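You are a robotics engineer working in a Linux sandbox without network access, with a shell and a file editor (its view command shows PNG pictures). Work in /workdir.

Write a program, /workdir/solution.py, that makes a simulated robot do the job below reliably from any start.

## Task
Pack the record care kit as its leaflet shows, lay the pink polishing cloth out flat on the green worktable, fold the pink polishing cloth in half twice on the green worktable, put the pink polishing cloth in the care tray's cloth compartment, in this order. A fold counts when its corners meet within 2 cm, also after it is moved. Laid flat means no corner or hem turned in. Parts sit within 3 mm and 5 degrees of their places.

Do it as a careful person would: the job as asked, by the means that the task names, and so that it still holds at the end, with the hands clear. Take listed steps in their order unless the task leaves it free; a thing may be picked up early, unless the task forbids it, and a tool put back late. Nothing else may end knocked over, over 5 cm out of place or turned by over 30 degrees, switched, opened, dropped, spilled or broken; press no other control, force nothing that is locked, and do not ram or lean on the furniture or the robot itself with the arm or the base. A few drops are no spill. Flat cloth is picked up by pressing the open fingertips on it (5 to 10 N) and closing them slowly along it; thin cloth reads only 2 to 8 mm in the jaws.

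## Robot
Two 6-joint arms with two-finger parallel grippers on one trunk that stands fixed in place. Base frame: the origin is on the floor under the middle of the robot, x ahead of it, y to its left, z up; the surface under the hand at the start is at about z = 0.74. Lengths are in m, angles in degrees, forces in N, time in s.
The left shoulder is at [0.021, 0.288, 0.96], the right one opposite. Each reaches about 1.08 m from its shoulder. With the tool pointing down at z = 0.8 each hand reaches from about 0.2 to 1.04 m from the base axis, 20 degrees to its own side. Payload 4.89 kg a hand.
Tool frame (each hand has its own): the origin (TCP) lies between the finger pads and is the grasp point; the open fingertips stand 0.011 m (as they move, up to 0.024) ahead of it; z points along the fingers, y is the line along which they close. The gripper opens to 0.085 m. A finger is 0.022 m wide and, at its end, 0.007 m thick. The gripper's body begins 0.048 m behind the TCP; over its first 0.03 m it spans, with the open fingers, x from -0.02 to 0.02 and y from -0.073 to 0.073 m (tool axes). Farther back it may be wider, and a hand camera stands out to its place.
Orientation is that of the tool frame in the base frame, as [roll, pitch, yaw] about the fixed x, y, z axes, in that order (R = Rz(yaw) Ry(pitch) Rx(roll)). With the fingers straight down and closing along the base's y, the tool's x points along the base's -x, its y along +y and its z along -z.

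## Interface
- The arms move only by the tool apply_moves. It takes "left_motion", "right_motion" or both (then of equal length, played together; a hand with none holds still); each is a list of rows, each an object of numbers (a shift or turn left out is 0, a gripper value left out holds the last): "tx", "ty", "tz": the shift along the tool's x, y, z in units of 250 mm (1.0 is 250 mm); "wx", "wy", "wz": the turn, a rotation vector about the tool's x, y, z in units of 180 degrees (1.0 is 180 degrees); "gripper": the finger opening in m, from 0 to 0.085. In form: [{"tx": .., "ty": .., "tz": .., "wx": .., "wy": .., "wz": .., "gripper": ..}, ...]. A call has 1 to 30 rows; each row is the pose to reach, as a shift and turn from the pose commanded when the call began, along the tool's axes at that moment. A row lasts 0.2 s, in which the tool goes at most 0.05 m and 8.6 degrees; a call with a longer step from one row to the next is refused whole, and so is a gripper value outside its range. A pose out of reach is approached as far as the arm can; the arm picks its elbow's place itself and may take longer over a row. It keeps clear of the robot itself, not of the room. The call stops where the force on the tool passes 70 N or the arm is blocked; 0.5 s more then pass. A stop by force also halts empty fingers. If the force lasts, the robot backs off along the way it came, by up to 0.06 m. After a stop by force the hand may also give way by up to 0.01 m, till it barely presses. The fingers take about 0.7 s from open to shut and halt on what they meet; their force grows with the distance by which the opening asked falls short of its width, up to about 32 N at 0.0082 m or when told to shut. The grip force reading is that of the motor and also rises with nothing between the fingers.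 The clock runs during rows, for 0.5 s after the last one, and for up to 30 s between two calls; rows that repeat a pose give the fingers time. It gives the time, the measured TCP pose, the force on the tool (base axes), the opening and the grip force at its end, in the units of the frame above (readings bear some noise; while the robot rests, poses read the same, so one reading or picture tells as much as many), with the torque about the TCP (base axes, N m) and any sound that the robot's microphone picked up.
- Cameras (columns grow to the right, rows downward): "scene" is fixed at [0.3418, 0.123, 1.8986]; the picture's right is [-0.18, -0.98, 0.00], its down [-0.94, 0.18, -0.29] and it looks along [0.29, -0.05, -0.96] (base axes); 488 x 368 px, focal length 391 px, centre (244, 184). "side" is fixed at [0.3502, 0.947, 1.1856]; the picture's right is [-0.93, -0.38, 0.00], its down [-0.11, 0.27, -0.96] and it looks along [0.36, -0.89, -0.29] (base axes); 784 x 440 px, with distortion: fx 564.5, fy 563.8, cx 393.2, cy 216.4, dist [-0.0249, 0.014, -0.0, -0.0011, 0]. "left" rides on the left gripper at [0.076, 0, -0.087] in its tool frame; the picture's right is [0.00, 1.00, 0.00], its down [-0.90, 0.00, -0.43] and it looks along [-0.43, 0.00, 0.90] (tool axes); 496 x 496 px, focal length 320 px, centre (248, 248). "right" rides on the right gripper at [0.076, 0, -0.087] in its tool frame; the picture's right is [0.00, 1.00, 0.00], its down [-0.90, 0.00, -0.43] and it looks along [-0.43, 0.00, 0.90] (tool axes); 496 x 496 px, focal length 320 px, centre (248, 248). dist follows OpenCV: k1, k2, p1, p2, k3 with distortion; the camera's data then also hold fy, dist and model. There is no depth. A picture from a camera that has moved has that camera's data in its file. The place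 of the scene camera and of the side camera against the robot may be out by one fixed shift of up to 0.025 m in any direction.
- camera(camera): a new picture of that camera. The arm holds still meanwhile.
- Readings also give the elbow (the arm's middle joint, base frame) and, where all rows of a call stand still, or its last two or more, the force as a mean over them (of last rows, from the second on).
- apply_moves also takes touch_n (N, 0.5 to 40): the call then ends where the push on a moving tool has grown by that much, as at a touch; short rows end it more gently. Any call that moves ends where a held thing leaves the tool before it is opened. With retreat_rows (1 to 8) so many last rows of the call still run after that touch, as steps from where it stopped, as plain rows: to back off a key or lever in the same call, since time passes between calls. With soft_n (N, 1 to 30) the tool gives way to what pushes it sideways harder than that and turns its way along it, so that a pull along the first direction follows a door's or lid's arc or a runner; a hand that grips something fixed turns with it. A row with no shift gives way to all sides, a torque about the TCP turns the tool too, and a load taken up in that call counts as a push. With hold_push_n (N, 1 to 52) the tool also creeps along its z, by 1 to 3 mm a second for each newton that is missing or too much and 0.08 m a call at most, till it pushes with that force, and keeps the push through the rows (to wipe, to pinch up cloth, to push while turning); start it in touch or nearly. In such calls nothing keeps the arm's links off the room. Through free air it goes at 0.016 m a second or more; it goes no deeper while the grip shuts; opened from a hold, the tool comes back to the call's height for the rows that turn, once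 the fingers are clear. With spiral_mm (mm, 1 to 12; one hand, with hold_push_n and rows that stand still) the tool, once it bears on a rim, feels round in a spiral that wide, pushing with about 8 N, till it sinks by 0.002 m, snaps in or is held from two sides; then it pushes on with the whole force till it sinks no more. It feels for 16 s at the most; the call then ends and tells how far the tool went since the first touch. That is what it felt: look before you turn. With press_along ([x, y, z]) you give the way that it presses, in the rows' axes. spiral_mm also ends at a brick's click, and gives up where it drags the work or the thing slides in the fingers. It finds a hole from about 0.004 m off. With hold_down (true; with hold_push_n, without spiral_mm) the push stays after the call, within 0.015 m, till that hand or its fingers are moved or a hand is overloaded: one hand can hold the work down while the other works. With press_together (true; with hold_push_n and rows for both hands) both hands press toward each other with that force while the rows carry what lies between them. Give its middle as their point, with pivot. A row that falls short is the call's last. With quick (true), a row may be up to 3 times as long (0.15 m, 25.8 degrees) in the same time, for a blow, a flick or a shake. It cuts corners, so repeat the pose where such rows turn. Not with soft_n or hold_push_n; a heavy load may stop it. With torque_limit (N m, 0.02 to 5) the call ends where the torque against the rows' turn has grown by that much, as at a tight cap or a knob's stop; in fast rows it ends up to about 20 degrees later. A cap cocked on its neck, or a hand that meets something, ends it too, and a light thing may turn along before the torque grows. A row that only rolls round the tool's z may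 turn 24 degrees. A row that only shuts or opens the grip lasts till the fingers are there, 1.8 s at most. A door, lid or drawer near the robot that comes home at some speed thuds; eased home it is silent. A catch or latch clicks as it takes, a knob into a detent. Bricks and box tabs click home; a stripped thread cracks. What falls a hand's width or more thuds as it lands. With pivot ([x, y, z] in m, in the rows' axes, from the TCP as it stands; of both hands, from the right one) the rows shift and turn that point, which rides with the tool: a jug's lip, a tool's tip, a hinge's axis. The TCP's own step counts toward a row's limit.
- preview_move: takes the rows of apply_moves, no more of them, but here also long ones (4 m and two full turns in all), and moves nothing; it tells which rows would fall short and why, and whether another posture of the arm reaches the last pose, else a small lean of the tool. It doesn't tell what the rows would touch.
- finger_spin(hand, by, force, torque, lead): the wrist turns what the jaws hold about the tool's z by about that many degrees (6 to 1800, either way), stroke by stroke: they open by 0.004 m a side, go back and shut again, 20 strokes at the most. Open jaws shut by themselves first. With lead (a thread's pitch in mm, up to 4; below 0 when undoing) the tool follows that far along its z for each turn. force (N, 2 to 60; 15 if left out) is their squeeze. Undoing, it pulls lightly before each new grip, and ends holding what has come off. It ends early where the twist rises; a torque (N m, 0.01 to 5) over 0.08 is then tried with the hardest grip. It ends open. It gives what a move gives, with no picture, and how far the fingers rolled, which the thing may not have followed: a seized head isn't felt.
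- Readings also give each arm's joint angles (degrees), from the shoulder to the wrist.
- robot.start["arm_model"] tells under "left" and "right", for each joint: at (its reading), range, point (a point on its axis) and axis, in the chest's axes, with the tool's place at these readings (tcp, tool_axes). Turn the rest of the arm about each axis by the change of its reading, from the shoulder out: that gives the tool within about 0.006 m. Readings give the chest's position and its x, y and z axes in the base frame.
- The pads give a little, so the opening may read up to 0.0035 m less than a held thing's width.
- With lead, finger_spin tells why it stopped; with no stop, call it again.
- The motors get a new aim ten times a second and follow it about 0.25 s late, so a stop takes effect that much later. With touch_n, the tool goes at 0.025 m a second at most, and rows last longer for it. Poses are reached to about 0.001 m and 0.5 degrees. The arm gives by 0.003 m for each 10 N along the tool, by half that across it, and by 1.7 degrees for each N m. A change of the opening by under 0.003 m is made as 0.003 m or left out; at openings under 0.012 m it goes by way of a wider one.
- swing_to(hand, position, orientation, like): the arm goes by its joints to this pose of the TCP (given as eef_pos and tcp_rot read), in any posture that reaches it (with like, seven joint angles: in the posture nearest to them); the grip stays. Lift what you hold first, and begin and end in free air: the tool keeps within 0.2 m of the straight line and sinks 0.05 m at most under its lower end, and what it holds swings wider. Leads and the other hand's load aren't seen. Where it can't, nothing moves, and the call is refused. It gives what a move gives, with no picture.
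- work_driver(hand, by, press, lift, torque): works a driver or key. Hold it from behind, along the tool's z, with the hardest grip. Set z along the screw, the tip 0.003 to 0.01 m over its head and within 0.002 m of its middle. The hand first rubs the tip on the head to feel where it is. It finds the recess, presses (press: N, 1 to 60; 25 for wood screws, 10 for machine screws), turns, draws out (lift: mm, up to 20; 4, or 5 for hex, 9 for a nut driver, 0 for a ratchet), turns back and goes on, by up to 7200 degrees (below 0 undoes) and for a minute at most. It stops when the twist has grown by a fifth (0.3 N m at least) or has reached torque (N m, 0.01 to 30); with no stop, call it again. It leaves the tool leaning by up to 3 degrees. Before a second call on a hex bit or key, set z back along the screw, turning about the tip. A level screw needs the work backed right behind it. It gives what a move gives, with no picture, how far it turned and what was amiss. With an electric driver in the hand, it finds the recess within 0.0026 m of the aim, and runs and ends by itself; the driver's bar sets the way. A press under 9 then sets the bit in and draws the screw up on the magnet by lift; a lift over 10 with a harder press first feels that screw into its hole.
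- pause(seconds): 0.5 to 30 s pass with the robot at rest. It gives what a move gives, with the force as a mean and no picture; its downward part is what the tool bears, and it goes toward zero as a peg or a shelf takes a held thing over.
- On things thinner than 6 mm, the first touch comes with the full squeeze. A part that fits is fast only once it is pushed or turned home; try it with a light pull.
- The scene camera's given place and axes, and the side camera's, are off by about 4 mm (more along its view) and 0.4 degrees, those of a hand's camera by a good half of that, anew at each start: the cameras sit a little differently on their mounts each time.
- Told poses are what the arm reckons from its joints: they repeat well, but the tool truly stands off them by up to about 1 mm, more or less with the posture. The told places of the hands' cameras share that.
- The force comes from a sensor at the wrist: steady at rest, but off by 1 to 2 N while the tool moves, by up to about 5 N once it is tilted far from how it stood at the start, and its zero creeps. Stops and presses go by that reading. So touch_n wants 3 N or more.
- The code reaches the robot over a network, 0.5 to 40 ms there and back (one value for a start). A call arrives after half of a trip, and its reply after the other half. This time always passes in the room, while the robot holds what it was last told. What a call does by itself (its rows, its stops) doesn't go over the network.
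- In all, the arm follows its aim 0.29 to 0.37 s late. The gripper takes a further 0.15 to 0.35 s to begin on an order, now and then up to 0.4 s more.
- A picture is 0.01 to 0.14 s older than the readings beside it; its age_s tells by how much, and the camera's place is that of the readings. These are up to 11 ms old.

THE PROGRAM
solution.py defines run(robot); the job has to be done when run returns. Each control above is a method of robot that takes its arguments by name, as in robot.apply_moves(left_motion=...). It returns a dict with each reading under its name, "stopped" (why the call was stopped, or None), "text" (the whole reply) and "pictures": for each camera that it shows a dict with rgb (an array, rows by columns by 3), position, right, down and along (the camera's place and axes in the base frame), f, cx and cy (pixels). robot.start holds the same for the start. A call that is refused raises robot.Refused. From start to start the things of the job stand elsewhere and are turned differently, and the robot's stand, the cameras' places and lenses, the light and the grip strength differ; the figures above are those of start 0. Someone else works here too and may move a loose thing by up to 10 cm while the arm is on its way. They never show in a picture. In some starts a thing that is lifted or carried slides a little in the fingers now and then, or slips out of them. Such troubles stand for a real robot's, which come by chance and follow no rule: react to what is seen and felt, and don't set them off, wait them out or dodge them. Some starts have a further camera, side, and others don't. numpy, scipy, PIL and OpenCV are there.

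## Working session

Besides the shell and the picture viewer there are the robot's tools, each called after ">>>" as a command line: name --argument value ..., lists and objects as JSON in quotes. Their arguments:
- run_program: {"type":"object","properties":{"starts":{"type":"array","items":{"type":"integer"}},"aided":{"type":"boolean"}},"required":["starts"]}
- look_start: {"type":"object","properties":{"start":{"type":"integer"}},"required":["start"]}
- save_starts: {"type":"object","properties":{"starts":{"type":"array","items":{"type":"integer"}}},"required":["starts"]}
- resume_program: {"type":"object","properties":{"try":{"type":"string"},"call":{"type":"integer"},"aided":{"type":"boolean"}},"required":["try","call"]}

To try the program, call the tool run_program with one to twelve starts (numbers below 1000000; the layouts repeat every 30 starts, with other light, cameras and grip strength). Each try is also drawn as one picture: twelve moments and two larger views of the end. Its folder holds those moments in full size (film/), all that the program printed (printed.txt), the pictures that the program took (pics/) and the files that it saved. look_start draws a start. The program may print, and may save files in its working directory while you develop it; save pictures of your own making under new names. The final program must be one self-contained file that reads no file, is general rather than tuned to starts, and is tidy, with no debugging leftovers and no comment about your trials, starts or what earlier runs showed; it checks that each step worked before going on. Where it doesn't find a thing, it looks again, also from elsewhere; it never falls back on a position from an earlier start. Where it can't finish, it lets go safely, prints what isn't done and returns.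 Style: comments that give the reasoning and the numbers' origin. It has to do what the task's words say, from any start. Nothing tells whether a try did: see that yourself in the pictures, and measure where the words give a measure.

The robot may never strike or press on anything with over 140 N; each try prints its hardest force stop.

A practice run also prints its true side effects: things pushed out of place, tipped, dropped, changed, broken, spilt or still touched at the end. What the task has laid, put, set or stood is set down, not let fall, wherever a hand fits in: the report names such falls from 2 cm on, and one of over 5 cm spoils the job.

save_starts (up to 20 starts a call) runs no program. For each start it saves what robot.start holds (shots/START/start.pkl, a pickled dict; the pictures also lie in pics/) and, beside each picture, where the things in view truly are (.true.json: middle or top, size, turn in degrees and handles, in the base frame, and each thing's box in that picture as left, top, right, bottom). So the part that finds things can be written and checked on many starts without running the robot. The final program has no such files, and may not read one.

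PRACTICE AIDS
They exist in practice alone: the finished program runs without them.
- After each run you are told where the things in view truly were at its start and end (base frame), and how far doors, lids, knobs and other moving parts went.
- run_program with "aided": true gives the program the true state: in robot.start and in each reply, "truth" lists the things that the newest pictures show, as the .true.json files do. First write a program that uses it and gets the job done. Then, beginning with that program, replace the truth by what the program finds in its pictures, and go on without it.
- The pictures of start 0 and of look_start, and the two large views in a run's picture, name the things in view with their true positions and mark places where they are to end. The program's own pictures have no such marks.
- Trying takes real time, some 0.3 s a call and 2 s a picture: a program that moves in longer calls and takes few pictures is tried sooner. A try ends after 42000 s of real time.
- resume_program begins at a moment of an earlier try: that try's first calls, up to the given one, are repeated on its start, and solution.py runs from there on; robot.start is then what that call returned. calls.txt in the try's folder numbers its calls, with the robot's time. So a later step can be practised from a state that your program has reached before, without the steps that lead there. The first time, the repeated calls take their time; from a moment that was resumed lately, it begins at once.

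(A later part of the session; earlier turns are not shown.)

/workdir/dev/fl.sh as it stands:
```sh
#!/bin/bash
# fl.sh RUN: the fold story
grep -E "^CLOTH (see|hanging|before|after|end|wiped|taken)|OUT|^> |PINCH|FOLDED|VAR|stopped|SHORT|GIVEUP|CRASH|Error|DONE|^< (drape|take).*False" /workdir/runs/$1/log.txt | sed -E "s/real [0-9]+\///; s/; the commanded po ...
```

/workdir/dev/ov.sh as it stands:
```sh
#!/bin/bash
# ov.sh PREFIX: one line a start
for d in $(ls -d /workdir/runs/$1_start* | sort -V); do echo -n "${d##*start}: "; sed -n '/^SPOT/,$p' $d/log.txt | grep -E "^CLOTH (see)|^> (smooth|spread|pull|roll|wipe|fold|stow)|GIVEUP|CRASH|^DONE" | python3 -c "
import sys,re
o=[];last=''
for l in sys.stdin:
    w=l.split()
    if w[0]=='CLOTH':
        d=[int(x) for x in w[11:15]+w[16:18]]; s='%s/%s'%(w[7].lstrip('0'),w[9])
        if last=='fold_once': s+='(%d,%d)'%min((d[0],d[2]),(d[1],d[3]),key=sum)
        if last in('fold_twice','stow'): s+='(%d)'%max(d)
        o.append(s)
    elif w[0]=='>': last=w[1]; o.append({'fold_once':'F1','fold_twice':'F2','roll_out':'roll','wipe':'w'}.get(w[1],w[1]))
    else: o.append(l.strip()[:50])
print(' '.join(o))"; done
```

>>> run_program --starts '[60,61,62,63,65,67,68,73,76,81,84,87]' --aided true

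```text
start 60: the program ran to its end; ended at 240 s after 142 calls; force stops 0; side effects: none; picture: runs/053_start60/film.png
truly, at the start (base frame, m): record care tray middle [0.677, -0.2, 0.761], turned -90.0 degrees; blue cleaner bottle middle [0.448, 0.067, 0.788], turned -36.0 degrees; orange cleaner bottle middle [0.53, -0.385, 0.776], turned -93.0 degrees; yellow stylus brush middle [0.54, -0.08, 0.774], turned -18.0 degrees; silver record weight middle [0.465, -0.03, 0.768], turned -87.0 degrees; black stylus scale middle [0.465, -0.365, 0.76], turned -84.0 degrees; walnut record brush middle [0.462, -0.221, 0.765], turned -85.0 degrees; green bubble level middle [0.448, -0.094, 0.76], turned -167.0 degrees; brass spindle adapter middle [0.53, -0.31, 0.765], turned -88.0 degrees; red stylus box middle [0.521, -0.135, 0.762], turned 92.0 degrees; purple stylus gel pot middle [0.533, -0.232, 0.762], turned -95.0 degrees; pink polishing cloth middle [0.775, 0.305, 0.758], its own corners [[0.811, 0.41, 0.741], [0.788, 0.335, 0.741], [0.833, 0.23, 0.741], [0.701, 0.235, 0.772]], 26% lying open; green worktable top [0.72, -0.18, 0.74], turned -90.0 degrees; care tray's cloth compartment top [0.677, -0.079, 0.755], turned -90.0 degrees; beige work board middle [0.605, -0.2, 0.744], turned -90.0 degrees; yellow kids t-shirt middle [0.833, -0.736, 0.772], its own corners (two of the hem, then the upper outer ends) [[0.754, -0.74, 0.741], [0.826, -0.732, 0.741], [0.882, -0.834, 0.741], [0.778, -0.659, 0.741]], the middle of its top edge [0.917, -0.758, 0.745], 20% lying open
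truly, at the end (base frame, m): record care tray middle [0.677, -0.2, 0.761], turned -90.0 degrees; blue cleaner bottle middle [0.735, -0.255, 0.802], turned -14.0 degrees; orange cleaner bottle middle [0.53, -0.385, 0.776], turned -93.0 degrees; yellow stylus brush middle [0.54, -0.08, 0.774], turned -18.0 degrees; silver record weight middle [0.675, -0.265, 0.774], turned -88.0 degrees; black stylus scale middle [0.465, -0.365, 0.76], turned -84.0 degrees; walnut record brush middle [0.462, -0.221, 0.765], turned -85.0 degrees; green bubble level middle [0.448, -0.094, 0.76], turned -167.0 degrees; brass spindle adapter middle [0.53, -0.31, 0.765], turned -88.0 degrees; red stylus box middle [0.521, -0.135, 0.762], turned 92.0 degrees; purple stylus gel pot middle [0.533, -0.232, 0.762], turned -95.0 degrees; pink polishing cloth middle [0.656, 0.19, 0.751], its own corners [[0.562, 0.288, 0.745], [0.685, 0.32, 0.741], [0.718, 0.101, 0.741], [0.652, 0.108, 0.742]], 48% lying open; green worktable top [0.72, -0.18, 0.74], turned -90.0 degrees; care tray's cloth compartment top [0.677, -0.079, 0.755], turned -90.0 degrees

start 61: the program ran to its end; ended at 244 s after 156 calls; force stops 0; side effects: none; picture: runs/053_start61/film.png
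truly, at the start (base frame, m): record care tray middle [0.677, -0.2, 0.761], turned -90.0 degrees; blue cleaner bottle middle [0.556, 0.121, 0.788], turned 67.0 degrees; orange cleaner bottle middle [0.53, -0.385, 0.776], turned -93.0 degrees; yellow stylus brush middle [0.53, -0.082, 0.774], turned -90.0 degrees; silver record weight middle [0.446, -0.027, 0.768], turned 152.0 degrees; black stylus scale middle [0.465, -0.365, 0.76], turned -84.0 degrees; walnut record brush middle [0.461, -0.23, 0.765], turned -104.0 degrees; green bubble level middle [0.478, -0.118, 0.76], turned -64.0 degrees; brass spindle adapter middle [0.53, -0.31, 0.765], turned -88.0 degrees; red stylus box middle [0.53, -0.148, 0.762], turned -85.0 degrees; purple stylus gel pot middle [0.533, -0.232, 0.762], turned -95.0 degrees; pink polishing cloth middle [0.75, 0.341, 0.758], its own corners [[0.762, 0.466, 0.76], [0.75, 0.364, 0.741], [0.83, 0.269, 0.741], [0.659, 0.335, 0.741]], 32% lying open; green worktable top [0.72, -0.18, 0.74], turned -90.0 degrees; care tray's cloth compartment top [0.677, -0.079, 0.755], turned -90.0 degrees; beige work board middle [0.605, -0.2, 0.744], turned -90.0 degrees
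truly, at the end (base frame, m): record care tray middle [0.677, -0.2, 0.761], turned -90.0 degrees; blue cleaner bottle middle [0.735, -0.255, 0.802], turned 81.0 degrees; orange cleaner bottle middle [0.53, -0.385, 0.776], turned -93.0 degrees; yellow stylus brush middle [0.53, -0.082, 0.774], turned -90.0 degrees; silver record weight middle [0.674, -0.265, 0.774], turned 150.0 degrees; black stylus scale middle [0.465, -0.365, 0.76], turned -84.0 degrees; walnut record brush middle [0.461, -0.23, 0.765], turned -104.0 degrees; green bubble level middle [0.478, -0.118, 0.76], turned -64.0 degrees; brass spindle adapter middle [0.53, -0.31, 0.765], turned -88.0 degrees; red stylus box middle [0.53, -0.148, 0.762], turned -85.0 degrees; purple stylus gel pot middle [0.533, -0.232, 0.762], turned -95.0 degrees; pink polishing cloth middle [0.616, 0.193, 0.745], its own corners [[0.507, 0.31, 0.759], [0.703, 0.315, 0.741], [0.726, 0.101, 0.744], [0.509, 0.067, 0.746]], 78% lying open; green worktable top [0.72, -0.18, 0.74], turned -90.0 degrees; care tray's cloth compartment top [0.677, -0.079, 0.755], turned -90.0 degrees

start 62: the program ran to its end; ended at 237 s after 147 calls; force stops 0; side effects: none; picture: runs/053_start62/film.png
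truly, at the start (base frame, m): record care tray middle [0.727, -0.15, 0.761], turned -90.0 degrees; blue cleaner bottle middle [0.641, 0.119, 0.788], turned 103.0 degrees; orange cleaner bottle middle [0.569, -0.325, 0.776], turned 73.0 degrees; yellow stylus brush middle [0.58, -0.032, 0.774], turned -90.0 degrees; silver record weight middle [0.499, 0.164, 0.759], turned -108.0 degrees; black stylus scale middle [0.515, -0.315, 0.76], turned -84.0 degrees; walnut record brush middle [0.515, -0.19, 0.765], turned -94.0 degrees; green bubble level middle [0.49, -0.017, 0.76], turned -22.0 degrees; brass spindle adapter middle [0.58, -0.26, 0.765], turned -88.0 degrees; red stylus box middle [0.597, -0.105, 0.762], turned -64.0 degrees; purple stylus gel pot middle [0.589, -0.175, 0.762], turned -104.0 degrees; pink polishing cloth middle [0.798, 0.383, 0.759], its own corners [[0.818, 0.485, 0.741], [0.821, 0.392, 0.741], [0.855, 0.278, 0.741], [0.72, 0.408, 0.741]], 30% lying open; green worktable top [0.77, -0.13, 0.74], turned -90.0 degrees; care tray's cloth compartment top [0.727, -0.029, 0.755], turned -90.0 degrees; beige work board middle [0.655, -0.15, 0.744], turned -90.0 degrees
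truly, at the end (base frame, m): record care tray middle [0.727, -0.15, 0.761], turned -90.0 degrees; blue cleaner bottle middle [0.785, -0.205, 0.802], turned 123.0 degrees; orange cleaner bottle middle [0.569, -0.325, 0.776], turned 74.0 degrees; yellow stylus brush middle [0.58, -0.032, 0.774], turned -90.0 degrees; silver record weight middle [0.725, -0.215, 0.774], turned -102.0 degrees; black stylus scale middle [0.515, -0.315, 0.76], turned -84.0 degrees; walnut record brush middle [0.515, -0.19, 0.765], turned -94.0 degrees; green bubble level middle [0.49, -0.017, 0.76], turned -22.0 degrees; brass spindle adapter middle [0.58, -0.26, 0.765], turned -88.0 degrees; red stylus box middle [0.597, -0.105, 0.762], turned -64.0 degrees; purple stylus gel pot middle [0.589, -0.175, 0.762], turned -104.0 degrees; pink polishing cloth middle [0.665, 0.255, 0.744], its own corners [[0.554, 0.392, 0.743], [0.78, 0.362, 0.741], [0.752, 0.123, 0.741], [0.536, 0.136, 0.741]], 86% lying open; green worktable top [0.77, -0.13, 0.74], turned -90.0 degrees; care tray's cloth compartment top [0.727, -0.029, 0.755], turned -90.0 degrees

start 63: the program ran to its end; ended at 272 s after 170 calls; force stops 0; side effects: none; picture: runs/053_start63/film.png
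truly, at the start (base frame, m): record care tray middle [0.677, -0.15, 0.761], turned -90.0 degrees; blue cleaner bottle middle [0.611, 0.141, 0.788], turned 48.0 degrees; orange cleaner bottle middle [0.53, -0.335, 0.776], turned -93.0 degrees; yellow stylus brush middle [0.53, -0.068, 0.774], turned -18.0 degrees; silver record weight middle [0.502, 0.06, 0.768], turned 12.0 degrees; black stylus scale middle [0.461, -0.389, 0.757], turned 47.0 degrees; walnut record brush middle [0.465, -0.19, 0.765], turned -94.0 degrees; green bubble level middle [0.489, -0.051, 0.76], turned -180.0 degrees; brass spindle adapter middle [0.529, -0.281, 0.765], turned -137.0 degrees; red stylus box middle [0.527, -0.126, 0.762], turned 167.0 degrees; purple stylus gel pot middle [0.533, -0.182, 0.762], turned -95.0 degrees; pink polishing cloth middle [0.74, 0.424, 0.757], its own corners [[0.738, 0.53, 0.741], [0.739, 0.445, 0.741], [0.821, 0.36, 0.741], [0.644, 0.418, 0.741]], 32% lying open; green worktable top [0.72, -0.13, 0.74], turned -90.0 degrees; care tray's cloth compartment top [0.677, -0.029, 0.755], turned -90.0 degrees; beige work board middle [0.605, -0.15, 0.744], turned -90.0 degrees
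truly, at the end (base frame, m): record care tray middle [0.677, -0.15, 0.761], turned -90.0 degrees; blue cleaner bottle middle [0.736, -0.204, 0.802], turned 61.0 degrees; orange cleaner bottle middle [0.53, -0.335, 0.776], turned -93.0 degrees; yellow stylus brush middle [0.53, -0.068, 0.774], turned -18.0 degrees; silver record weight middle [0.675, -0.215, 0.774], turned 15.0 degrees; black stylus scale middle [0.461, -0.389, 0.757], turned 47.0 degrees; walnut record brush middle [0.465, -0.19, 0.765], turned -94.0 degrees; green bubble level middle [0.489, -0.051, 0.76], turned -180.0 degrees; brass spindle adapter middle [0.529, -0.281, 0.765], turned -137.0 degrees; red stylus box middle [0.527, -0.126, 0.762], turned 167.0 degrees; purple stylus gel pot middle [0.533, -0.182, 0.762], turned -95.0 degrees; pink polishing cloth middle [0.676, -0.023, 0.765], its own corners [[0.734, 0.033, 0.759], [0.722, 0.014, 0.764], [0.738, 0.028, 0.756], [0.724, 0.014, 0.756]], 24% lying open; green worktable top [0.72, -0.13, 0.74], turned -90.0 degrees; care tray's cloth compartment top [0.677, -0.029, 0.755], turned -90.0 degrees; beige work board middle [0.605, -0.15, 0.744], turned -90.0 degrees

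start 65: the program ran to its end; ended at 286 s after 165 calls; force stops 0; side effects: none; picture: runs/053_start65/film.png
truly, at the start (base frame, m): record care tray middle [0.577, -0.15, 0.761], turned -90.0 degrees; blue cleaner bottle middle [0.45, 0.159, 0.788], turned -166.0 degrees; orange cleaner bottle middle [0.43, -0.335, 0.776], turned -93.0 degrees; yellow stylus brush middle [0.456, -0.012, 0.774], turned -178.0 degrees; silver record weight middle [0.316, -0.002, 0.765], turned 1.0 degrees; black stylus scale middle [0.356, -0.36, 0.76], turned -13.0 degrees; walnut record brush middle [0.365, -0.19, 0.765], turned -94.0 degrees; green bubble level middle [0.39, -0.098, 0.76], turned -35.0 degrees; brass spindle adapter middle [0.43, -0.26, 0.765], turned -88.0 degrees; red stylus box middle [0.448, -0.098, 0.762], turned -121.0 degrees; purple stylus gel pot middle [0.433, -0.182, 0.762], turned -95.0 degrees; pink polishing cloth middle [0.65, 0.363, 0.757], its own corners [[0.63, 0.474, 0.741], [0.673, 0.396, 0.741], [0.744, 0.309, 0.741], [0.552, 0.339, 0.741]], 32% lying open; green worktable top [0.62, -0.13, 0.74], turned -90.0 degrees; care tray's cloth compartment top [0.577, -0.029, 0.755], turned -90.0 degrees; beige work board middle [0.505, -0.15, 0.744], turned -90.0 degrees; yellow kids t-shirt middle [0.733, -0.686, 0.772], its own corners (two of the hem, then the upper outer ends) [[0.654, -0.69, 0.741], [0.726, -0.682, 0.741], [0.782, -0.784, 0.741], [0.678, -0.609, 0.741]], the middle of its top edge [0.817, -0.708, 0.745], 20% lying open
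truly, at the end (base frame, m): record care tray middle [0.577, -0.15, 0.761], turned -90.0 degrees; blue cleaner bottle middle [0.635, -0.205, 0.802], turned -155.0 degrees; orange cleaner bottle middle [0.43, -0.335, 0.776], turned -93.0 degrees; yellow stylus brush middle [0.456, -0.012, 0.774], turned -178.0 degrees; silver record weight middle [0.575, -0.214, 0.774], turned 9.0 degrees; black stylus scale middle [0.356, -0.36, 0.76], turned -13.0 degrees; walnut record brush middle [0.365, -0.19, 0.765], turned -94.0 degrees; green bubble level middle [0.39, -0.098, 0.76], turned -35.0 degrees; brass spindle adapter middle [0.43, -0.26, 0.765], turned -88.0 degrees; red stylus box middle [0.448, -0.098, 0.762], turned -121.0 degrees; purple stylus gel pot middle [0.433, -0.182, 0.762], turned -95.0 degrees; pink polishing cloth middle [0.572, -0.032, 0.767], its own corners [[0.634, 0.039, 0.761], [0.64, 0.027, 0.76], [0.643, 0.027, 0.756], [0.518, -0.02, 0.756]], 25% lying open; green worktable top [0.62, -0.13, 0.74], turned -90.0 degrees; care tray's cloth compartment top [0.577, -0.029, 0.755], turned -90.0 degrees; beige work board middle [0.505, -0.15, 0.744], turned -90.0 degrees

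start 67: the program ran to its end; ended at 232 s after 138 calls; force stops 0; side effects: none; picture: runs/053_start67/film.png
truly, at the start (base frame, m): record care tray middle [0.677, -0.1, 0.761], turned -90.0 degrees; blue cleaner bottle middle [0.518, 0.159, 0.788], turned -105.0 degrees; orange cleaner bottle middle [0.525, -0.298, 0.776], turned -48.0 degrees; yellow stylus brush middle [0.53, 0.018, 0.774], turned -90.0 degrees; silver record weight middle [0.432, 0.099, 0.768], turned -173.0 degrees; black stylus scale middle [0.465, -0.265, 0.76], turned -84.0 degrees; walnut record brush middle [0.465, -0.14, 0.765], turned -94.0 degrees; green bubble level middle [0.421, -0.02, 0.757], turned 103.0 degrees; brass spindle adapter middle [0.538, -0.235, 0.765], turned -179.0 degrees; red stylus box middle [0.53, -0.048, 0.762], turned -85.0 degrees; purple stylus gel pot middle [0.528, -0.117, 0.762], turned 1.0 degrees; pink polishing cloth middle [0.834, 0.44, 0.758], its own corners [[0.802, 0.539, 0.741], [0.857, 0.484, 0.741], [0.927, 0.426, 0.741], [0.761, 0.377, 0.741]], 28% lying open; green worktable top [0.72, -0.08, 0.74], turned -90.0 degrees; care tray's cloth compartment top [0.677, 0.021, 0.755], turned -90.0 degrees; beige work board middle [0.605, -0.1, 0.744], turned -90.0 degrees
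truly, at the end (base frame, m): record care tray middle [0.677, -0.1, 0.761], turned -90.0 degrees; blue cleaner bottle middle [0.735, -0.154, 0.802], turned -90.0 degrees; orange cleaner bottle middle [0.525, -0.298, 0.776], turned -48.0 degrees; yellow stylus brush middle [0.53, 0.018, 0.774], turned -90.0 degrees; silver record weight middle [0.675, -0.165, 0.774], turned -175.0 degrees; black stylus scale middle [0.465, -0.265, 0.76], turned -84.0 degrees; walnut record brush middle [0.465, -0.14, 0.765], turned -94.0 degrees; green bubble level middle [0.421, -0.02, 0.757], turned 103.0 degrees; brass spindle adapter middle [0.538, -0.235, 0.765], turned -179.0 degrees; red stylus box middle [0.53, -0.048, 0.762], turned -85.0 degrees; purple stylus gel pot middle [0.528, -0.117, 0.762], turned 1.0 degrees; pink polishing cloth middle [0.614, 0.309, 0.744], its own corners [[0.506, 0.441, 0.744], [0.698, 0.422, 0.741], [0.705, 0.183, 0.741], [0.494, 0.188, 0.741]], 80% lying open; green worktable top [0.72, -0.08, 0.74], turned -90.0 degrees; care tray's cloth compartment top [0.677, 0.021, 0.755], turned -90.0 degrees

start 68: the program ran to its end; ended at 316 s after 196 calls; force stops 0; side effects: none; picture: runs/053_start68/film.png
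truly, at the start (base frame, m): record care tray middle [0.577, -0.2, 0.761], turned -90.0 degrees; blue cleaner bottle middle [0.428, 0.098, 0.758], turned -180.0 degrees; orange cleaner bottle middle [0.43, -0.385, 0.776], turned -93.0 degrees; yellow stylus brush middle [0.43, -0.082, 0.774], turned -90.0 degrees; silver record weight middle [0.322, -0.013, 0.766], turned 14.0 degrees; black stylus scale middle [0.359, -0.428, 0.758], turned -156.0 degrees; walnut record brush middle [0.365, -0.24, 0.765], turned -94.0 degrees; green bubble level middle [0.32, -0.086, 0.756], turned -101.0 degrees; brass spindle adapter middle [0.43, -0.31, 0.765], turned -88.0 degrees; red stylus box middle [0.42, -0.128, 0.762], turned -131.0 degrees; purple stylus gel pot middle [0.433, -0.232, 0.762], turned -95.0 degrees; pink polishing cloth middle [0.675, 0.321, 0.756], its own corners [[0.704, 0.432, 0.742], [0.715, 0.345, 0.744], [0.736, 0.227, 0.741], [0.58, 0.339, 0.741]], 33% lying open; green worktable top [0.62, -0.18, 0.74], turned -90.0 degrees; care tray's cloth compartment top [0.577, -0.079, 0.755], turned -90.0 degrees; beige work board middle [0.505, -0.2, 0.744], turned -90.0 degrees
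truly, at the end (base frame, m): record care tray middle [0.577, -0.2, 0.761], turned -90.0 degrees; blue cleaner bottle middle [0.635, -0.255, 0.802], turned -161.0 degrees; orange cleaner bottle middle [0.43, -0.385, 0.776], turned -93.0 degrees; yellow stylus brush middle [0.43, -0.082, 0.774], turned -90.0 degrees; silver record weight middle [0.575, -0.264, 0.774], turned 12.0 degrees; black stylus scale middle [0.359, -0.428, 0.758], turned -156.0 degrees; walnut record brush middle [0.365, -0.24, 0.765], turned -94.0 degrees; green bubble level middle [0.32, -0.086, 0.756], turned -101.0 degrees; brass spindle adapter middle [0.43, -0.31, 0.765], turned -88.0 degrees; red stylus box middle [0.42, -0.128, 0.762], turned -131.0 degrees; purple stylus gel pot middle [0.433, -0.232, 0.762], turned -95.0 degrees; pink polishing cloth middle [0.562, 0.186, 0.748], its own corners [[0.587, 0.272, 0.742], [0.65, 0.211, 0.753], [0.65, 0.218, 0.742], [0.561, 0.279, 0.741]], 32% lying open; care tray's cloth compartment top [0.577, -0.079, 0.755], turned -90.0 degrees

start 73: the program ran to its end; ended at 266 s after 161 calls; force stops 0; side effects: none; picture: runs/053_start73/film.png
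truly, at the start (base frame, m): record care tray middle [0.627, -0.25, 0.761], turned -90.0 degrees; blue cleaner bottle middle [0.515, 0.022, 0.788], turned 137.0 degrees; orange cleaner bottle middle [0.491, -0.442, 0.776], turned -176.0 degrees; yellow stylus brush middle [0.48, -0.132, 0.774], turned -90.0 degrees; silver record weight middle [0.389, -0.107, 0.768], turned 171.0 degrees; black stylus scale middle [0.408, -0.485, 0.756], turned 180.0 degrees; walnut record brush middle [0.415, -0.29, 0.765], turned -94.0 degrees; green bubble level middle [0.392, -0.18, 0.76], turned 19.0 degrees; brass spindle adapter middle [0.48, -0.36, 0.765], turned -88.0 degrees; red stylus box middle [0.493, -0.195, 0.762], turned -111.0 degrees; purple stylus gel pot middle [0.487, -0.292, 0.762], turned 122.0 degrees; pink polishing cloth middle [0.679, 0.285, 0.757], its own corners [[0.685, 0.404, 0.741], [0.703, 0.303, 0.741], [0.764, 0.221, 0.741], [0.58, 0.271, 0.741]], 33% lying open; green worktable top [0.67, -0.23, 0.74], turned -90.0 degrees; care tray's cloth compartment top [0.627, -0.129, 0.755], turned -90.0 degrees; beige work board middle [0.555, -0.25, 0.744], turned -90.0 degrees
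truly, at the end (base frame, m): record care tray middle [0.627, -0.25, 0.761], turned -90.0 degrees; blue cleaner bottle middle [0.685, -0.305, 0.802], turned 151.0 degrees; orange cleaner bottle middle [0.491, -0.442, 0.776], turned -176.0 degrees; yellow stylus brush middle [0.48, -0.132, 0.774], turned -90.0 degrees; silver record weight middle [0.625, -0.315, 0.774], turned 171.0 degrees; black stylus scale middle [0.408, -0.485, 0.756], turned 180.0 degrees; walnut record brush middle [0.415, -0.29, 0.765], turned -94.0 degrees; green bubble level middle [0.392, -0.18, 0.76], turned 19.0 degrees; brass spindle adapter middle [0.48, -0.36, 0.765], turned -88.0 degrees; red stylus box middle [0.493, -0.195, 0.762], turned -111.0 degrees; purple stylus gel pot middle [0.487, -0.292, 0.762], turned 122.0 degrees; pink polishing cloth middle [0.633, -0.122, 0.763], its own corners [[0.694, -0.057, 0.76], [0.707, -0.077, 0.76], [0.706, -0.077, 0.756], [0.689, -0.077, 0.756]], 26% lying open; green worktable top [0.67, -0.23, 0.74], turned -90.0 degrees; care tray's cloth compartment top [0.627, -0.129, 0.755], turned -90.0 degrees; beige work board middle [0.555, -0.25, 0.744], turned -90.0 degrees

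start 76: the program ran to its end; ended at 227 s after 137 calls; force stops 0; side effects: none; picture: runs/053_start76/film.png
truly, at the start (base frame, m): record care tray middle [0.727, -0.2, 0.761], turned -90.0 degrees; blue cleaner bottle middle [0.475, 0.09, 0.758], turned 4.0 degrees; orange cleaner bottle middle [0.58, -0.385, 0.776], turned -93.0 degrees; yellow stylus brush middle [0.58, -0.082, 0.774], turned -90.0 degrees; silver record weight middle [0.653, 0.104, 0.759], turned -23.0 degrees; black stylus scale middle [0.512, -0.399, 0.76], turned -34.0 degrees; walnut record brush middle [0.515, -0.24, 0.765], turned -94.0 degrees; green bubble level middle [0.536, -0.089, 0.76], turned 7.0 degrees; brass spindle adapter middle [0.58, -0.31, 0.765], turned -88.0 degrees; red stylus box middle [0.574, -0.174, 0.762], turned 171.0 degrees; purple stylus gel pot middle [0.583, -0.232, 0.762], turned -95.0 degrees; pink polishing cloth middle [0.898, 0.383, 0.759], its own corners [[0.852, 0.467, 0.741], [0.892, 0.392, 0.741], [0.991, 0.352, 0.742], [0.856, 0.367, 0.741]], 28% lying open; green worktable top [0.77, -0.18, 0.74], turned -90.0 degrees; care tray's cloth compartment top [0.727, -0.079, 0.755], turned -90.0 degrees; beige work board middle [0.655, -0.2, 0.744], turned -90.0 degrees
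truly, at the end (base frame, m): record care tray middle [0.727, -0.2, 0.761], turned -90.0 degrees; blue cleaner bottle middle [0.785, -0.255, 0.802], turned 96.0 degrees; orange cleaner bottle middle [0.58, -0.385, 0.776], turned -93.0 degrees; yellow stylus brush middle [0.58, -0.082, 0.774], turned -90.0 degrees; silver record weight middle [0.725, -0.265, 0.774], turned -22.0 degrees; black stylus scale middle [0.512, -0.399, 0.76], turned -34.0 degrees; walnut record brush middle [0.515, -0.24, 0.765], turned -94.0 degrees; green bubble level middle [0.536, -0.089, 0.76], turned 7.0 degrees; brass spindle adapter middle [0.58, -0.31, 0.765], turned -88.0 degrees; red stylus box middle [0.574, -0.174, 0.762], turned 171.0 degrees; purple stylus gel pot middle [0.583, -0.232, 0.762], turned -95.0 degrees; pink polishing cloth middle [0.683, 0.218, 0.746], its own corners [[0.78, 0.266, 0.743], [0.787, 0.125, 0.746], [0.596, 0.081, 0.741], [0.604, 0.213, 0.741]], 64% lying open; green worktable top [0.77, -0.18, 0.74], turned -90.0 degrees; care tray's cloth compartment top [0.727, -0.079, 0.755], turned -90.0 degrees

start 81: the program ran to its end; ended at 262 s after 162 calls; force stops 0; side effects: none; picture: runs/053_start81/film.png
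truly, at the start (base frame, m): record care tray middle [0.677, -0.15, 0.761], turned -90.0 degrees; blue cleaner bottle middle [0.475, 0.14, 0.758], turned -178.0 degrees; orange cleaner bottle middle [0.53, -0.335, 0.776], turned -93.0 degrees; yellow stylus brush middle [0.523, -0.01, 0.774], turned -2.0 degrees; silver record weight middle [0.601, 0.123, 0.759], turned 86.0 degrees; black stylus scale middle [0.465, -0.315, 0.76], turned -84.0 degrees; walnut record brush middle [0.465, -0.19, 0.765], turned -94.0 degrees; green bubble level middle [0.418, -0.024, 0.756], turned -60.0 degrees; brass spindle adapter middle [0.53, -0.26, 0.765], turned -88.0 degrees; red stylus box middle [0.53, -0.098, 0.762], turned -85.0 degrees; purple stylus gel pot middle [0.539, -0.174, 0.762], turned -9.0 degrees; pink polishing cloth middle [0.772, 0.362, 0.758], its own corners [[0.782, 0.467, 0.741], [0.788, 0.376, 0.741], [0.846, 0.293, 0.741], [0.676, 0.363, 0.741]], 31% lying open; green worktable top [0.72, -0.13, 0.74], turned -90.0 degrees; care tray's cloth compartment top [0.677, -0.029, 0.755], turned -90.0 degrees; beige work board middle [0.605, -0.15, 0.744], turned -90.0 degrees
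truly, at the end (base frame, m): record care tray middle [0.677, -0.15, 0.761], turned -90.0 degrees; blue cleaner bottle middle [0.735, -0.205, 0.802], turned -150.0 degrees; orange cleaner bottle middle [0.53, -0.335, 0.776], turned -93.0 degrees; yellow stylus brush middle [0.523, -0.01, 0.774], turned -2.0 degrees; silver record weight middle [0.674, -0.215, 0.774], turned 90.0 degrees; black stylus scale middle [0.465, -0.315, 0.76], turned -84.0 degrees; walnut record brush middle [0.465, -0.19, 0.765], turned -94.0 degrees; green bubble level middle [0.418, -0.024, 0.756], turned -60.0 degrees; brass spindle adapter middle [0.53, -0.26, 0.765], turned -88.0 degrees; red stylus box middle [0.53, -0.098, 0.762], turned -85.0 degrees; purple stylus gel pot middle [0.539, -0.174, 0.762], turned -9.0 degrees; pink polishing cloth middle [0.617, 0.252, 0.744], its own corners [[0.493, 0.378, 0.744], [0.715, 0.372, 0.741], [0.731, 0.136, 0.741], [0.502, 0.123, 0.741]], 84% lying open; care tray's cloth compartment top [0.677, -0.029, 0.755], turned -90.0 degrees

start 84: the program ran to its end; ended at 269 s after 167 calls; force stops 0; side effects: none; picture: runs/053_start84/film.png
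truly, at the start (base frame, m): record care tray middle [0.627, -0.25, 0.761], turned -90.0 degrees; blue cleaner bottle middle [0.546, 0.056, 0.788], turned 120.0 degrees; orange cleaner bottle middle [0.501, -0.409, 0.776], turned -39.0 degrees; yellow stylus brush middle [0.48, -0.132, 0.774], turned -90.0 degrees; silver record weight middle [0.394, -0.043, 0.768], turned 144.0 degrees; black stylus scale middle [0.446, -0.481, 0.758], turned -64.0 degrees; walnut record brush middle [0.415, -0.29, 0.765], turned -94.0 degrees; green bubble level middle [0.369, -0.156, 0.756], turned 53.0 degrees; brass spindle adapter middle [0.48, -0.36, 0.765], turned -88.0 degrees; red stylus box middle [0.49, -0.181, 0.762], turned -42.0 degrees; purple stylus gel pot middle [0.483, -0.282, 0.762], turned -95.0 degrees; pink polishing cloth middle [0.692, 0.346, 0.759], its own corners [[0.658, 0.446, 0.741], [0.69, 0.363, 0.741], [0.786, 0.304, 0.741], [0.634, 0.317, 0.741]], 28% lying open; green worktable top [0.67, -0.23, 0.74], turned -90.0 degrees; care tray's cloth compartment top [0.627, -0.129, 0.755], turned -90.0 degrees; beige work board middle [0.555, -0.25, 0.744], turned -90.0 degrees; care kit leaflet middle [1.045, 0.22, 0.975], turned -90.0 degrees
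truly, at the end (base frame, m): record care tray middle [0.627, -0.25, 0.761], turned -90.0 degrees; blue cleaner bottle middle [0.685, -0.305, 0.802], turned 133.0 degrees; orange cleaner bottle middle [0.501, -0.409, 0.776], turned -39.0 degrees; yellow stylus brush middle [0.48, -0.132, 0.774], turned -90.0 degrees; silver record weight middle [0.625, -0.315, 0.774], turned 145.0 degrees; black stylus scale middle [0.446, -0.481, 0.758], turned -64.0 degrees; walnut record brush middle [0.415, -0.29, 0.765], turned -94.0 degrees; green bubble level middle [0.369, -0.156, 0.756], turned 53.0 degrees; brass spindle adapter middle [0.48, -0.36, 0.765], turned -88.0 degrees; red stylus box middle [0.49, -0.181, 0.762], turned -42.0 degrees; purple stylus gel pot middle [0.483, -0.282, 0.762], turned -95.0 degrees; pink polishing cloth middle [0.614, 0.147, 0.745], its own corners [[0.499, 0.276, 0.746], [0.707, 0.269, 0.741], [0.713, 0.022, 0.741], [0.494, 0.023, 0.746]], 85% lying open; green worktable top [0.67, -0.23, 0.74], turned -90.0 degrees; care tray's cloth compartment top [0.627, -0.129, 0.755], turned -90.0 degrees; care kit leaflet middle [1.045, 0.22, 0.975], turned -90.0 degrees

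start 87: the program ran to its end; ended at 332 s after 208 calls; force stops 0; side effects: none; picture: runs/053_start87/film.png
truly, at the start (base frame, m): record care tray middle [0.627, -0.2, 0.761], turned -90.0 degrees; blue cleaner bottle middle [0.431, 0.143, 0.788], turned 63.0 degrees; orange cleaner bottle middle [0.488, -0.399, 0.776], turned 5.0 degrees; yellow stylus brush middle [0.48, -0.082, 0.774], turned -90.0 degrees; silver record weight middle [0.519, 0.099, 0.759], turned 47.0 degrees; black stylus scale middle [0.415, -0.442, 0.756], turned -147.0 degrees; walnut record brush middle [0.415, -0.24, 0.765], turned -94.0 degrees; green bubble level middle [0.373, -0.13, 0.757], turned -163.0 degrees; brass spindle adapter middle [0.48, -0.31, 0.765], turned -88.0 degrees; red stylus box middle [0.48, -0.148, 0.762], turned -85.0 degrees; purple stylus gel pot middle [0.483, -0.232, 0.762], turned -95.0 degrees; pink polishing cloth middle [0.692, 0.346, 0.76], its own corners [[0.702, 0.458, 0.741], [0.699, 0.364, 0.741], [0.774, 0.281, 0.741], [0.594, 0.339, 0.742]], 32% lying open; green worktable top [0.67, -0.18, 0.74], turned -90.0 degrees; care tray's cloth compartment top [0.627, -0.079, 0.755], turned -90.0 degrees; beige work board middle [0.555, -0.2, 0.744], turned -90.0 degrees
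truly, at the end (base frame, m): record care tray middle [0.627, -0.2, 0.761], turned -90.0 degrees; blue cleaner bottle middle [0.685, -0.255, 0.802], turned 77.0 degrees; orange cleaner bottle middle [0.488, -0.399, 0.776], turned 5.0 degrees; yellow stylus brush middle [0.48, -0.082, 0.774], turned -90.0 degrees; silver record weight middle [0.625, -0.265, 0.774], turned 41.0 degrees; black stylus scale middle [0.415, -0.442, 0.756], turned -147.0 degrees; walnut record brush middle [0.415, -0.24, 0.765], turned -94.0 degrees; green bubble level middle [0.373, -0.13, 0.757], turned -163.0 degrees; brass spindle adapter middle [0.48, -0.31, 0.765], turned -88.0 degrees; red stylus box middle [0.48, -0.148, 0.762], turned -85.0 degrees; purple stylus gel pot middle [0.483, -0.232, 0.762], turned -95.0 degrees; pink polishing cloth middle [0.582, 0.203, 0.745], its own corners [[0.468, 0.237, 0.752], [0.66, 0.293, 0.743], [0.678, 0.287, 0.741], [0.464, 0.237, 0.741]], 45% lying open; green worktable top [0.67, -0.18, 0.74], turned -90.0 degrees; care tray's cloth compartment top [0.627, -0.079, 0.755], turned -90.0 degrees
```

```bash
cd /workdir; dev/ov.sh 053; for s in 63 65 73 68 87; do echo "== $s"; dev/fl.sh 053_start$s | grep -E "VAR|PINCH|taken|before|CLOTH|^see|^> (fold|stow)|^hanging|stopped|^end" | sed -n '/VAR/p;/fold_once/,$p' | cut -c1-150; done
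```

```text
60: .26/53 pull .3/34 spread .35/39 pull .38/36 spread .48/42 spread .48/43 GIVEUP dev time
61: .32/56 pull .77/27 spread .8/32 spread .83/30 smooth .92/15 spread .73/25 spread .78/28 GIVEUP dev time
62: .3/61 pull .81/21 spread .6/31 spread .79/33 spread .8/27 spread .86/29 GIVEUP dev time
63: .32/61 pull .77/23 spread .92/29 smooth .98/15 F1 .52/15(27,5) F2 .27/18(24) stow .24/47(23) .24/47(23) GIVEUP dev time
65: .32/62 pull .86/37 spread .98/12 F1 .52/10(10,4) F2 .27/33(34) stow .25/50(134) DONE
67: .28/50 pull .78/29 spread .92/17 smooth .94/13 spread .77/33 spread .8/24 GIVEUP dev time
68: .33/57 pull .79/39 spread .91/29 smooth .97/16 F1 .52/12(7,5) F2 .32/33(113) .32/33(113) GIVEUP dev time
73: .33/59 pull .96/14 smooth .99/7 F1 .52/12(13,7) F2 .28/31(33) stow .26/45(24) .26/45(24) GIVEUP dev time
76: .28/61 pull .72/39 spread .42/23 pull .47/30 spread .64/30 GIVEUP dev time
81: .31/64 pull .81/21 spread .85/26 smooth .87/23 spread .91/27 smooth .96/16 spread .84/33 GIVEUP dev time
84: .28/66 pull .8/24 spread .8/31 spread .83/20 spread .69/32 spread .81/25 spread .85/31 GIVEUP dev time
87: .32/62 pull .63/47 spread .7/30 spread .86/27 smooth .99/13 F1 .52/12(3,11) F2 .45/29(220) .45/29(220) GIVEUP dev time
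== 63
VAR (0.021, 0.076) wipe 0
> fold_once 
  PINCH l 633,369 g46 lean0 -> 2.8; r 639,135 g46 lean0 -> 2.8;
hanging 666,435,25 651,427,37 416,360,26 414,379,28 open 0.16 top 147 d 21 245 19 258 x 261 242
see 688,343,15 677,319,10 439,273,4 440,278,5 open 0.52 top 15 d 27 242 5 257 x 259 241
> fold_twice 
taken 670,343,4 657,320,3 457,280,3 461,284,4 open 0.44 top 32 d 26 204 6 217 x 222 199
  PINCH l 566,309 g46 lean0 -> 3.6; r 594,197 g46 lean5 -> 2.8;
hanging 753,353,28 749,329,32 721,339,17 717,345,23 open 0.09 top 149 d 25 33 9 37 x 37 37
see 604,319,11 597,296,8 605,316,1 595,319,1 open 0.27 top 18 d 24 23 10 13 x 10 24
> stow 
  PINCH r 593,303 g76 lean0 -> 5.2;
hanging 599,-105,231 584,-122,230 602,-103,218 597,-113,195 open 0.17 top 237 d 23 29 26 37 x 13 38
before 732,34,42 721,16,44 734,31,25 722,7,16 open 0.23 top 54 d 21 27 28 39 x 17 29
see 734,33,19 722,14,24 738,28,16 724,14,16 open 0.24 top 47 d 23 23 20 22 x 7 8
see 734,33,19 722,14,24 738,28,16 724,14,16 open 0.24 top 47 d 23 23 20 22 x 7 8
end 734,33,19 722,14,24 738,28,16 724,14,16 open 0.24 top 47 d 23 23 20 22 x 7 8
== 65
VAR (0.021, 0.076) wipe 0
> fold_once 
  PINCH l 612,365 g46 lean0 -> 2.6; r 619,129 g46 lean0 -> 2.6;
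hanging 668,433,27 658,421,25 418,358,25 420,369,22 open 0.15 top 146 d 16 248 12 256 x 261 244
see 690,344,8 684,340,1 441,274,3 441,278,5 open 0.52 top 10 d 10 252 4 258 x 259 251
> fold_twice 
taken 673,340,8 670,336,1 461,282,2 465,285,4 open 0.44 top 32 d 9 216 5 215 x 220 211
  PINCH l 567,308 g46 lean0 -> 2.6; r 594,196 g46 lean5 -> 2.6;
taken 676,336,7 675,331,1 464,287,3 473,296,6 open 0.44 top 31 d 8 216 13 207 x 218 205
  PINCH l 567,308 g55 lean0 -> 3.6;
hanging 746,353,28 739,345,26 717,336,20 704,353,43 open 0.1 top 153 d 11 25 31 45 x 35 40
see 606,319,9 606,315,2 604,317,1 574,327,1 open 0.27 top 33 d 8 3 32 34 x 8 34
> stow 
  PINCH r 596,304 g76 lean0 -> 5.0;
hanging 502,-108,238 497,-111,218 503,-108,204 479,-70,30 open 0.15 top 238 d 21 16 180 213 x 34 193
before 634,38,42 636,23,24 639,25,16 518,-20,16 open 0.24 top 53 d 24 9 129 132 x 29 126
see 634,39,21 640,27,20 643,27,16 518,-20,16 open 0.25 top 50 d 13 5 134 130 x 16 131
end 634,39,21 640,27,20 643,27,16 518,-20,16 open 0.25 top 50 d 13 5 134 130 x 16 131
== 73
VAR (0.021, 0.076) wipe 0
> fold_once 
  PINCH l 560,292 g46 lean0 -> 2.8; r 616,69 g46 lean0 -> 2.8;
hanging 670,331,27 654,320,24 416,254,22 420,269,26 open 0.16 top 147 d 20 247 16 258 x 265 240
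see 690,245,4 679,239,2 436,174,1 442,178,2 open 0.52 top 12 d 13 252 7 257 x 264 245
> fold_twice 
taken 672,242,3 671,236,1 456,182,1 463,186,2 open 0.45 top 32 d 6 222 8 216 x 224 214
  PINCH l 565,209 g46 lean0 -> 2.4; r 594,99 g46 lean5 -> 3.2;
taken 651,251,3 665,238,3 459,187,1 471,193,2 open 0.43 top 43 d 19 212 13 189 x 202 199
  PINCH l 564,209 g54 lean0 -> 3.6;
hanging 741,275,49 735,252,30 726,253,20 699,255,43 open 0.09 top 159 d 30 13 36 47 x 39 38
see 580,230,5 598,215,6 601,219,1 568,224,2 open 0.28 top 31 d 23 7 33 14 x 24 32
> stow 
  PINCH r 572,210 g76 lean0 -> 4.8;
hanging 560,-197,221 555,-203,201 555,-202,194 544,-209,202 open 0.16 top 234 d 21 7 15 28 x 28 13
before 694,-58,33 696,-71,19 694,-70,16 680,-76,17 open 0.24 top 45 d 19 4 15 28 x 21 17
see 694,-57,20 707,-77,20 706,-77,16 689,-77,16 open 0.26 top 45 d 24 4 17 21 x 24 18
see 694,-57,20 707,-77,20 706,-77,16 689,-77,16 open 0.26 top 45 d 24 4 17 21 x 24 18
end 694,-57,20 707,-77,20 706,-77,16 689,-77,16 open 0.26 top 45 d 24 4 17 21 x 24 18
== 68
VAR (0.026, 0.085) wipe 1
> fold_once 
  PINCH l 637,311 g46 lean0 -> 2.7; r 628,80 g46 lean0 -> 2.7;
hanging 669,384,28 662,373,24 422,303,19 422,314,23 open 0.16 top 147 d 14 250 12 257 x 260 247
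see 691,293,5 686,291,1 443,228,1 442,230,5 open 0.52 top 12 d 7 251 5 257 x 256 252
> fold_twice 
taken 678,287,5 673,287,1 461,235,1 464,237,5 open 0.45 top 31 d 6 218 5 220 x 223 215
  PINCH l 569,260 g46 lean0 -> 2.4; r 595,147 g46 lean5 -> 3.3;
taken 654,299,4 654,295,1 474,250,1 475,251,3 open 0.42 top 39 d 5 186 2 185 x 187 184
  PINCH l 568,260 g54 lean0 -> 2.7;
taken 655,298,5 657,295,1 474,254,1 477,256,4 open 0.42 top 43 d 5 188 5 183 x 186 184
  PINCH l 568,260 g41 lean0 -> 2.4;
taken 649,301,4 662,294,2 475,255,1 489,260,6 open 0.42 top 42 d 15 191 16 165 x 180 176
  PINCH l 569,261 g46 lean0 -> 2.4;
hanging 754,320,54 753,240,1 715,225,1 729,301,43 open 0.15 top 161 d 96 41 88 33 x 116 78
see 587,272,2 650,211,13 650,218,2 561,279,1 open 0.32 top 33 d 88 13 108 27 x 83 113
see 587,272,2 650,211,13 650,218,2 561,279,1 open 0.32 top 33 d 88 13 108 27 x 83 113
end 587,272,2 650,211,13 650,218,2 561,279,1 open 0.32 top 33 d 88 13 108 27 x 83 113
== 87
VAR (0.021, 0.076) wipe 0
> fold_once 
  PINCH l 512,325 g46 lean0 -> 2.5; r 525,91 g46 lean0 -> 2.8;
hanging 415,320,27 661,380,26 668,363,20 417,310,21 open 0.15 top 145 d 253 19 257 12 x 257 254
see 442,226,12 685,293,3 687,293,1 439,226,1 open 0.52 top 12 d 252 3 257 11 x 254 255
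> fold_twice 
taken 459,232,11 673,287,3 676,287,1 457,232,1 open 0.45 top 28 d 221 4 226 10 x 224 223
  PINCH l 565,257 g46 lean0 -> 2.8; r 594,149 g46 lean5 -> 3.6;
taken 460,232,8 655,294,2 664,293,1 456,230,1 open 0.44 top 28 d 205 9 217 8 x 213 209
  PINCH l 564,258 g54 lean0 -> 1.7;
taken 461,231,11 650,294,3 665,293,1 457,231,1 open 0.44 top 34 d 199 15 217 11 x 213 203
  PINCH l 564,257 g40 lean0 -> 2.0;
  PINCH l 564,258 g46 lean0 -> 0.3;
see 468,237,12 660,293,3 678,287,1 464,237,1 open 0.45 top 29 d 200 19 220 12 x 216 204
see 468,237,12 660,293,3 678,287,1 464,237,1 open 0.45 top 29 d 200 19 220 12 x 216 204
end 468,237,12 660,293,3 678,287,1 464,237,1 open 0.45 top 29 d 200 19 220 12 x 216 204
```

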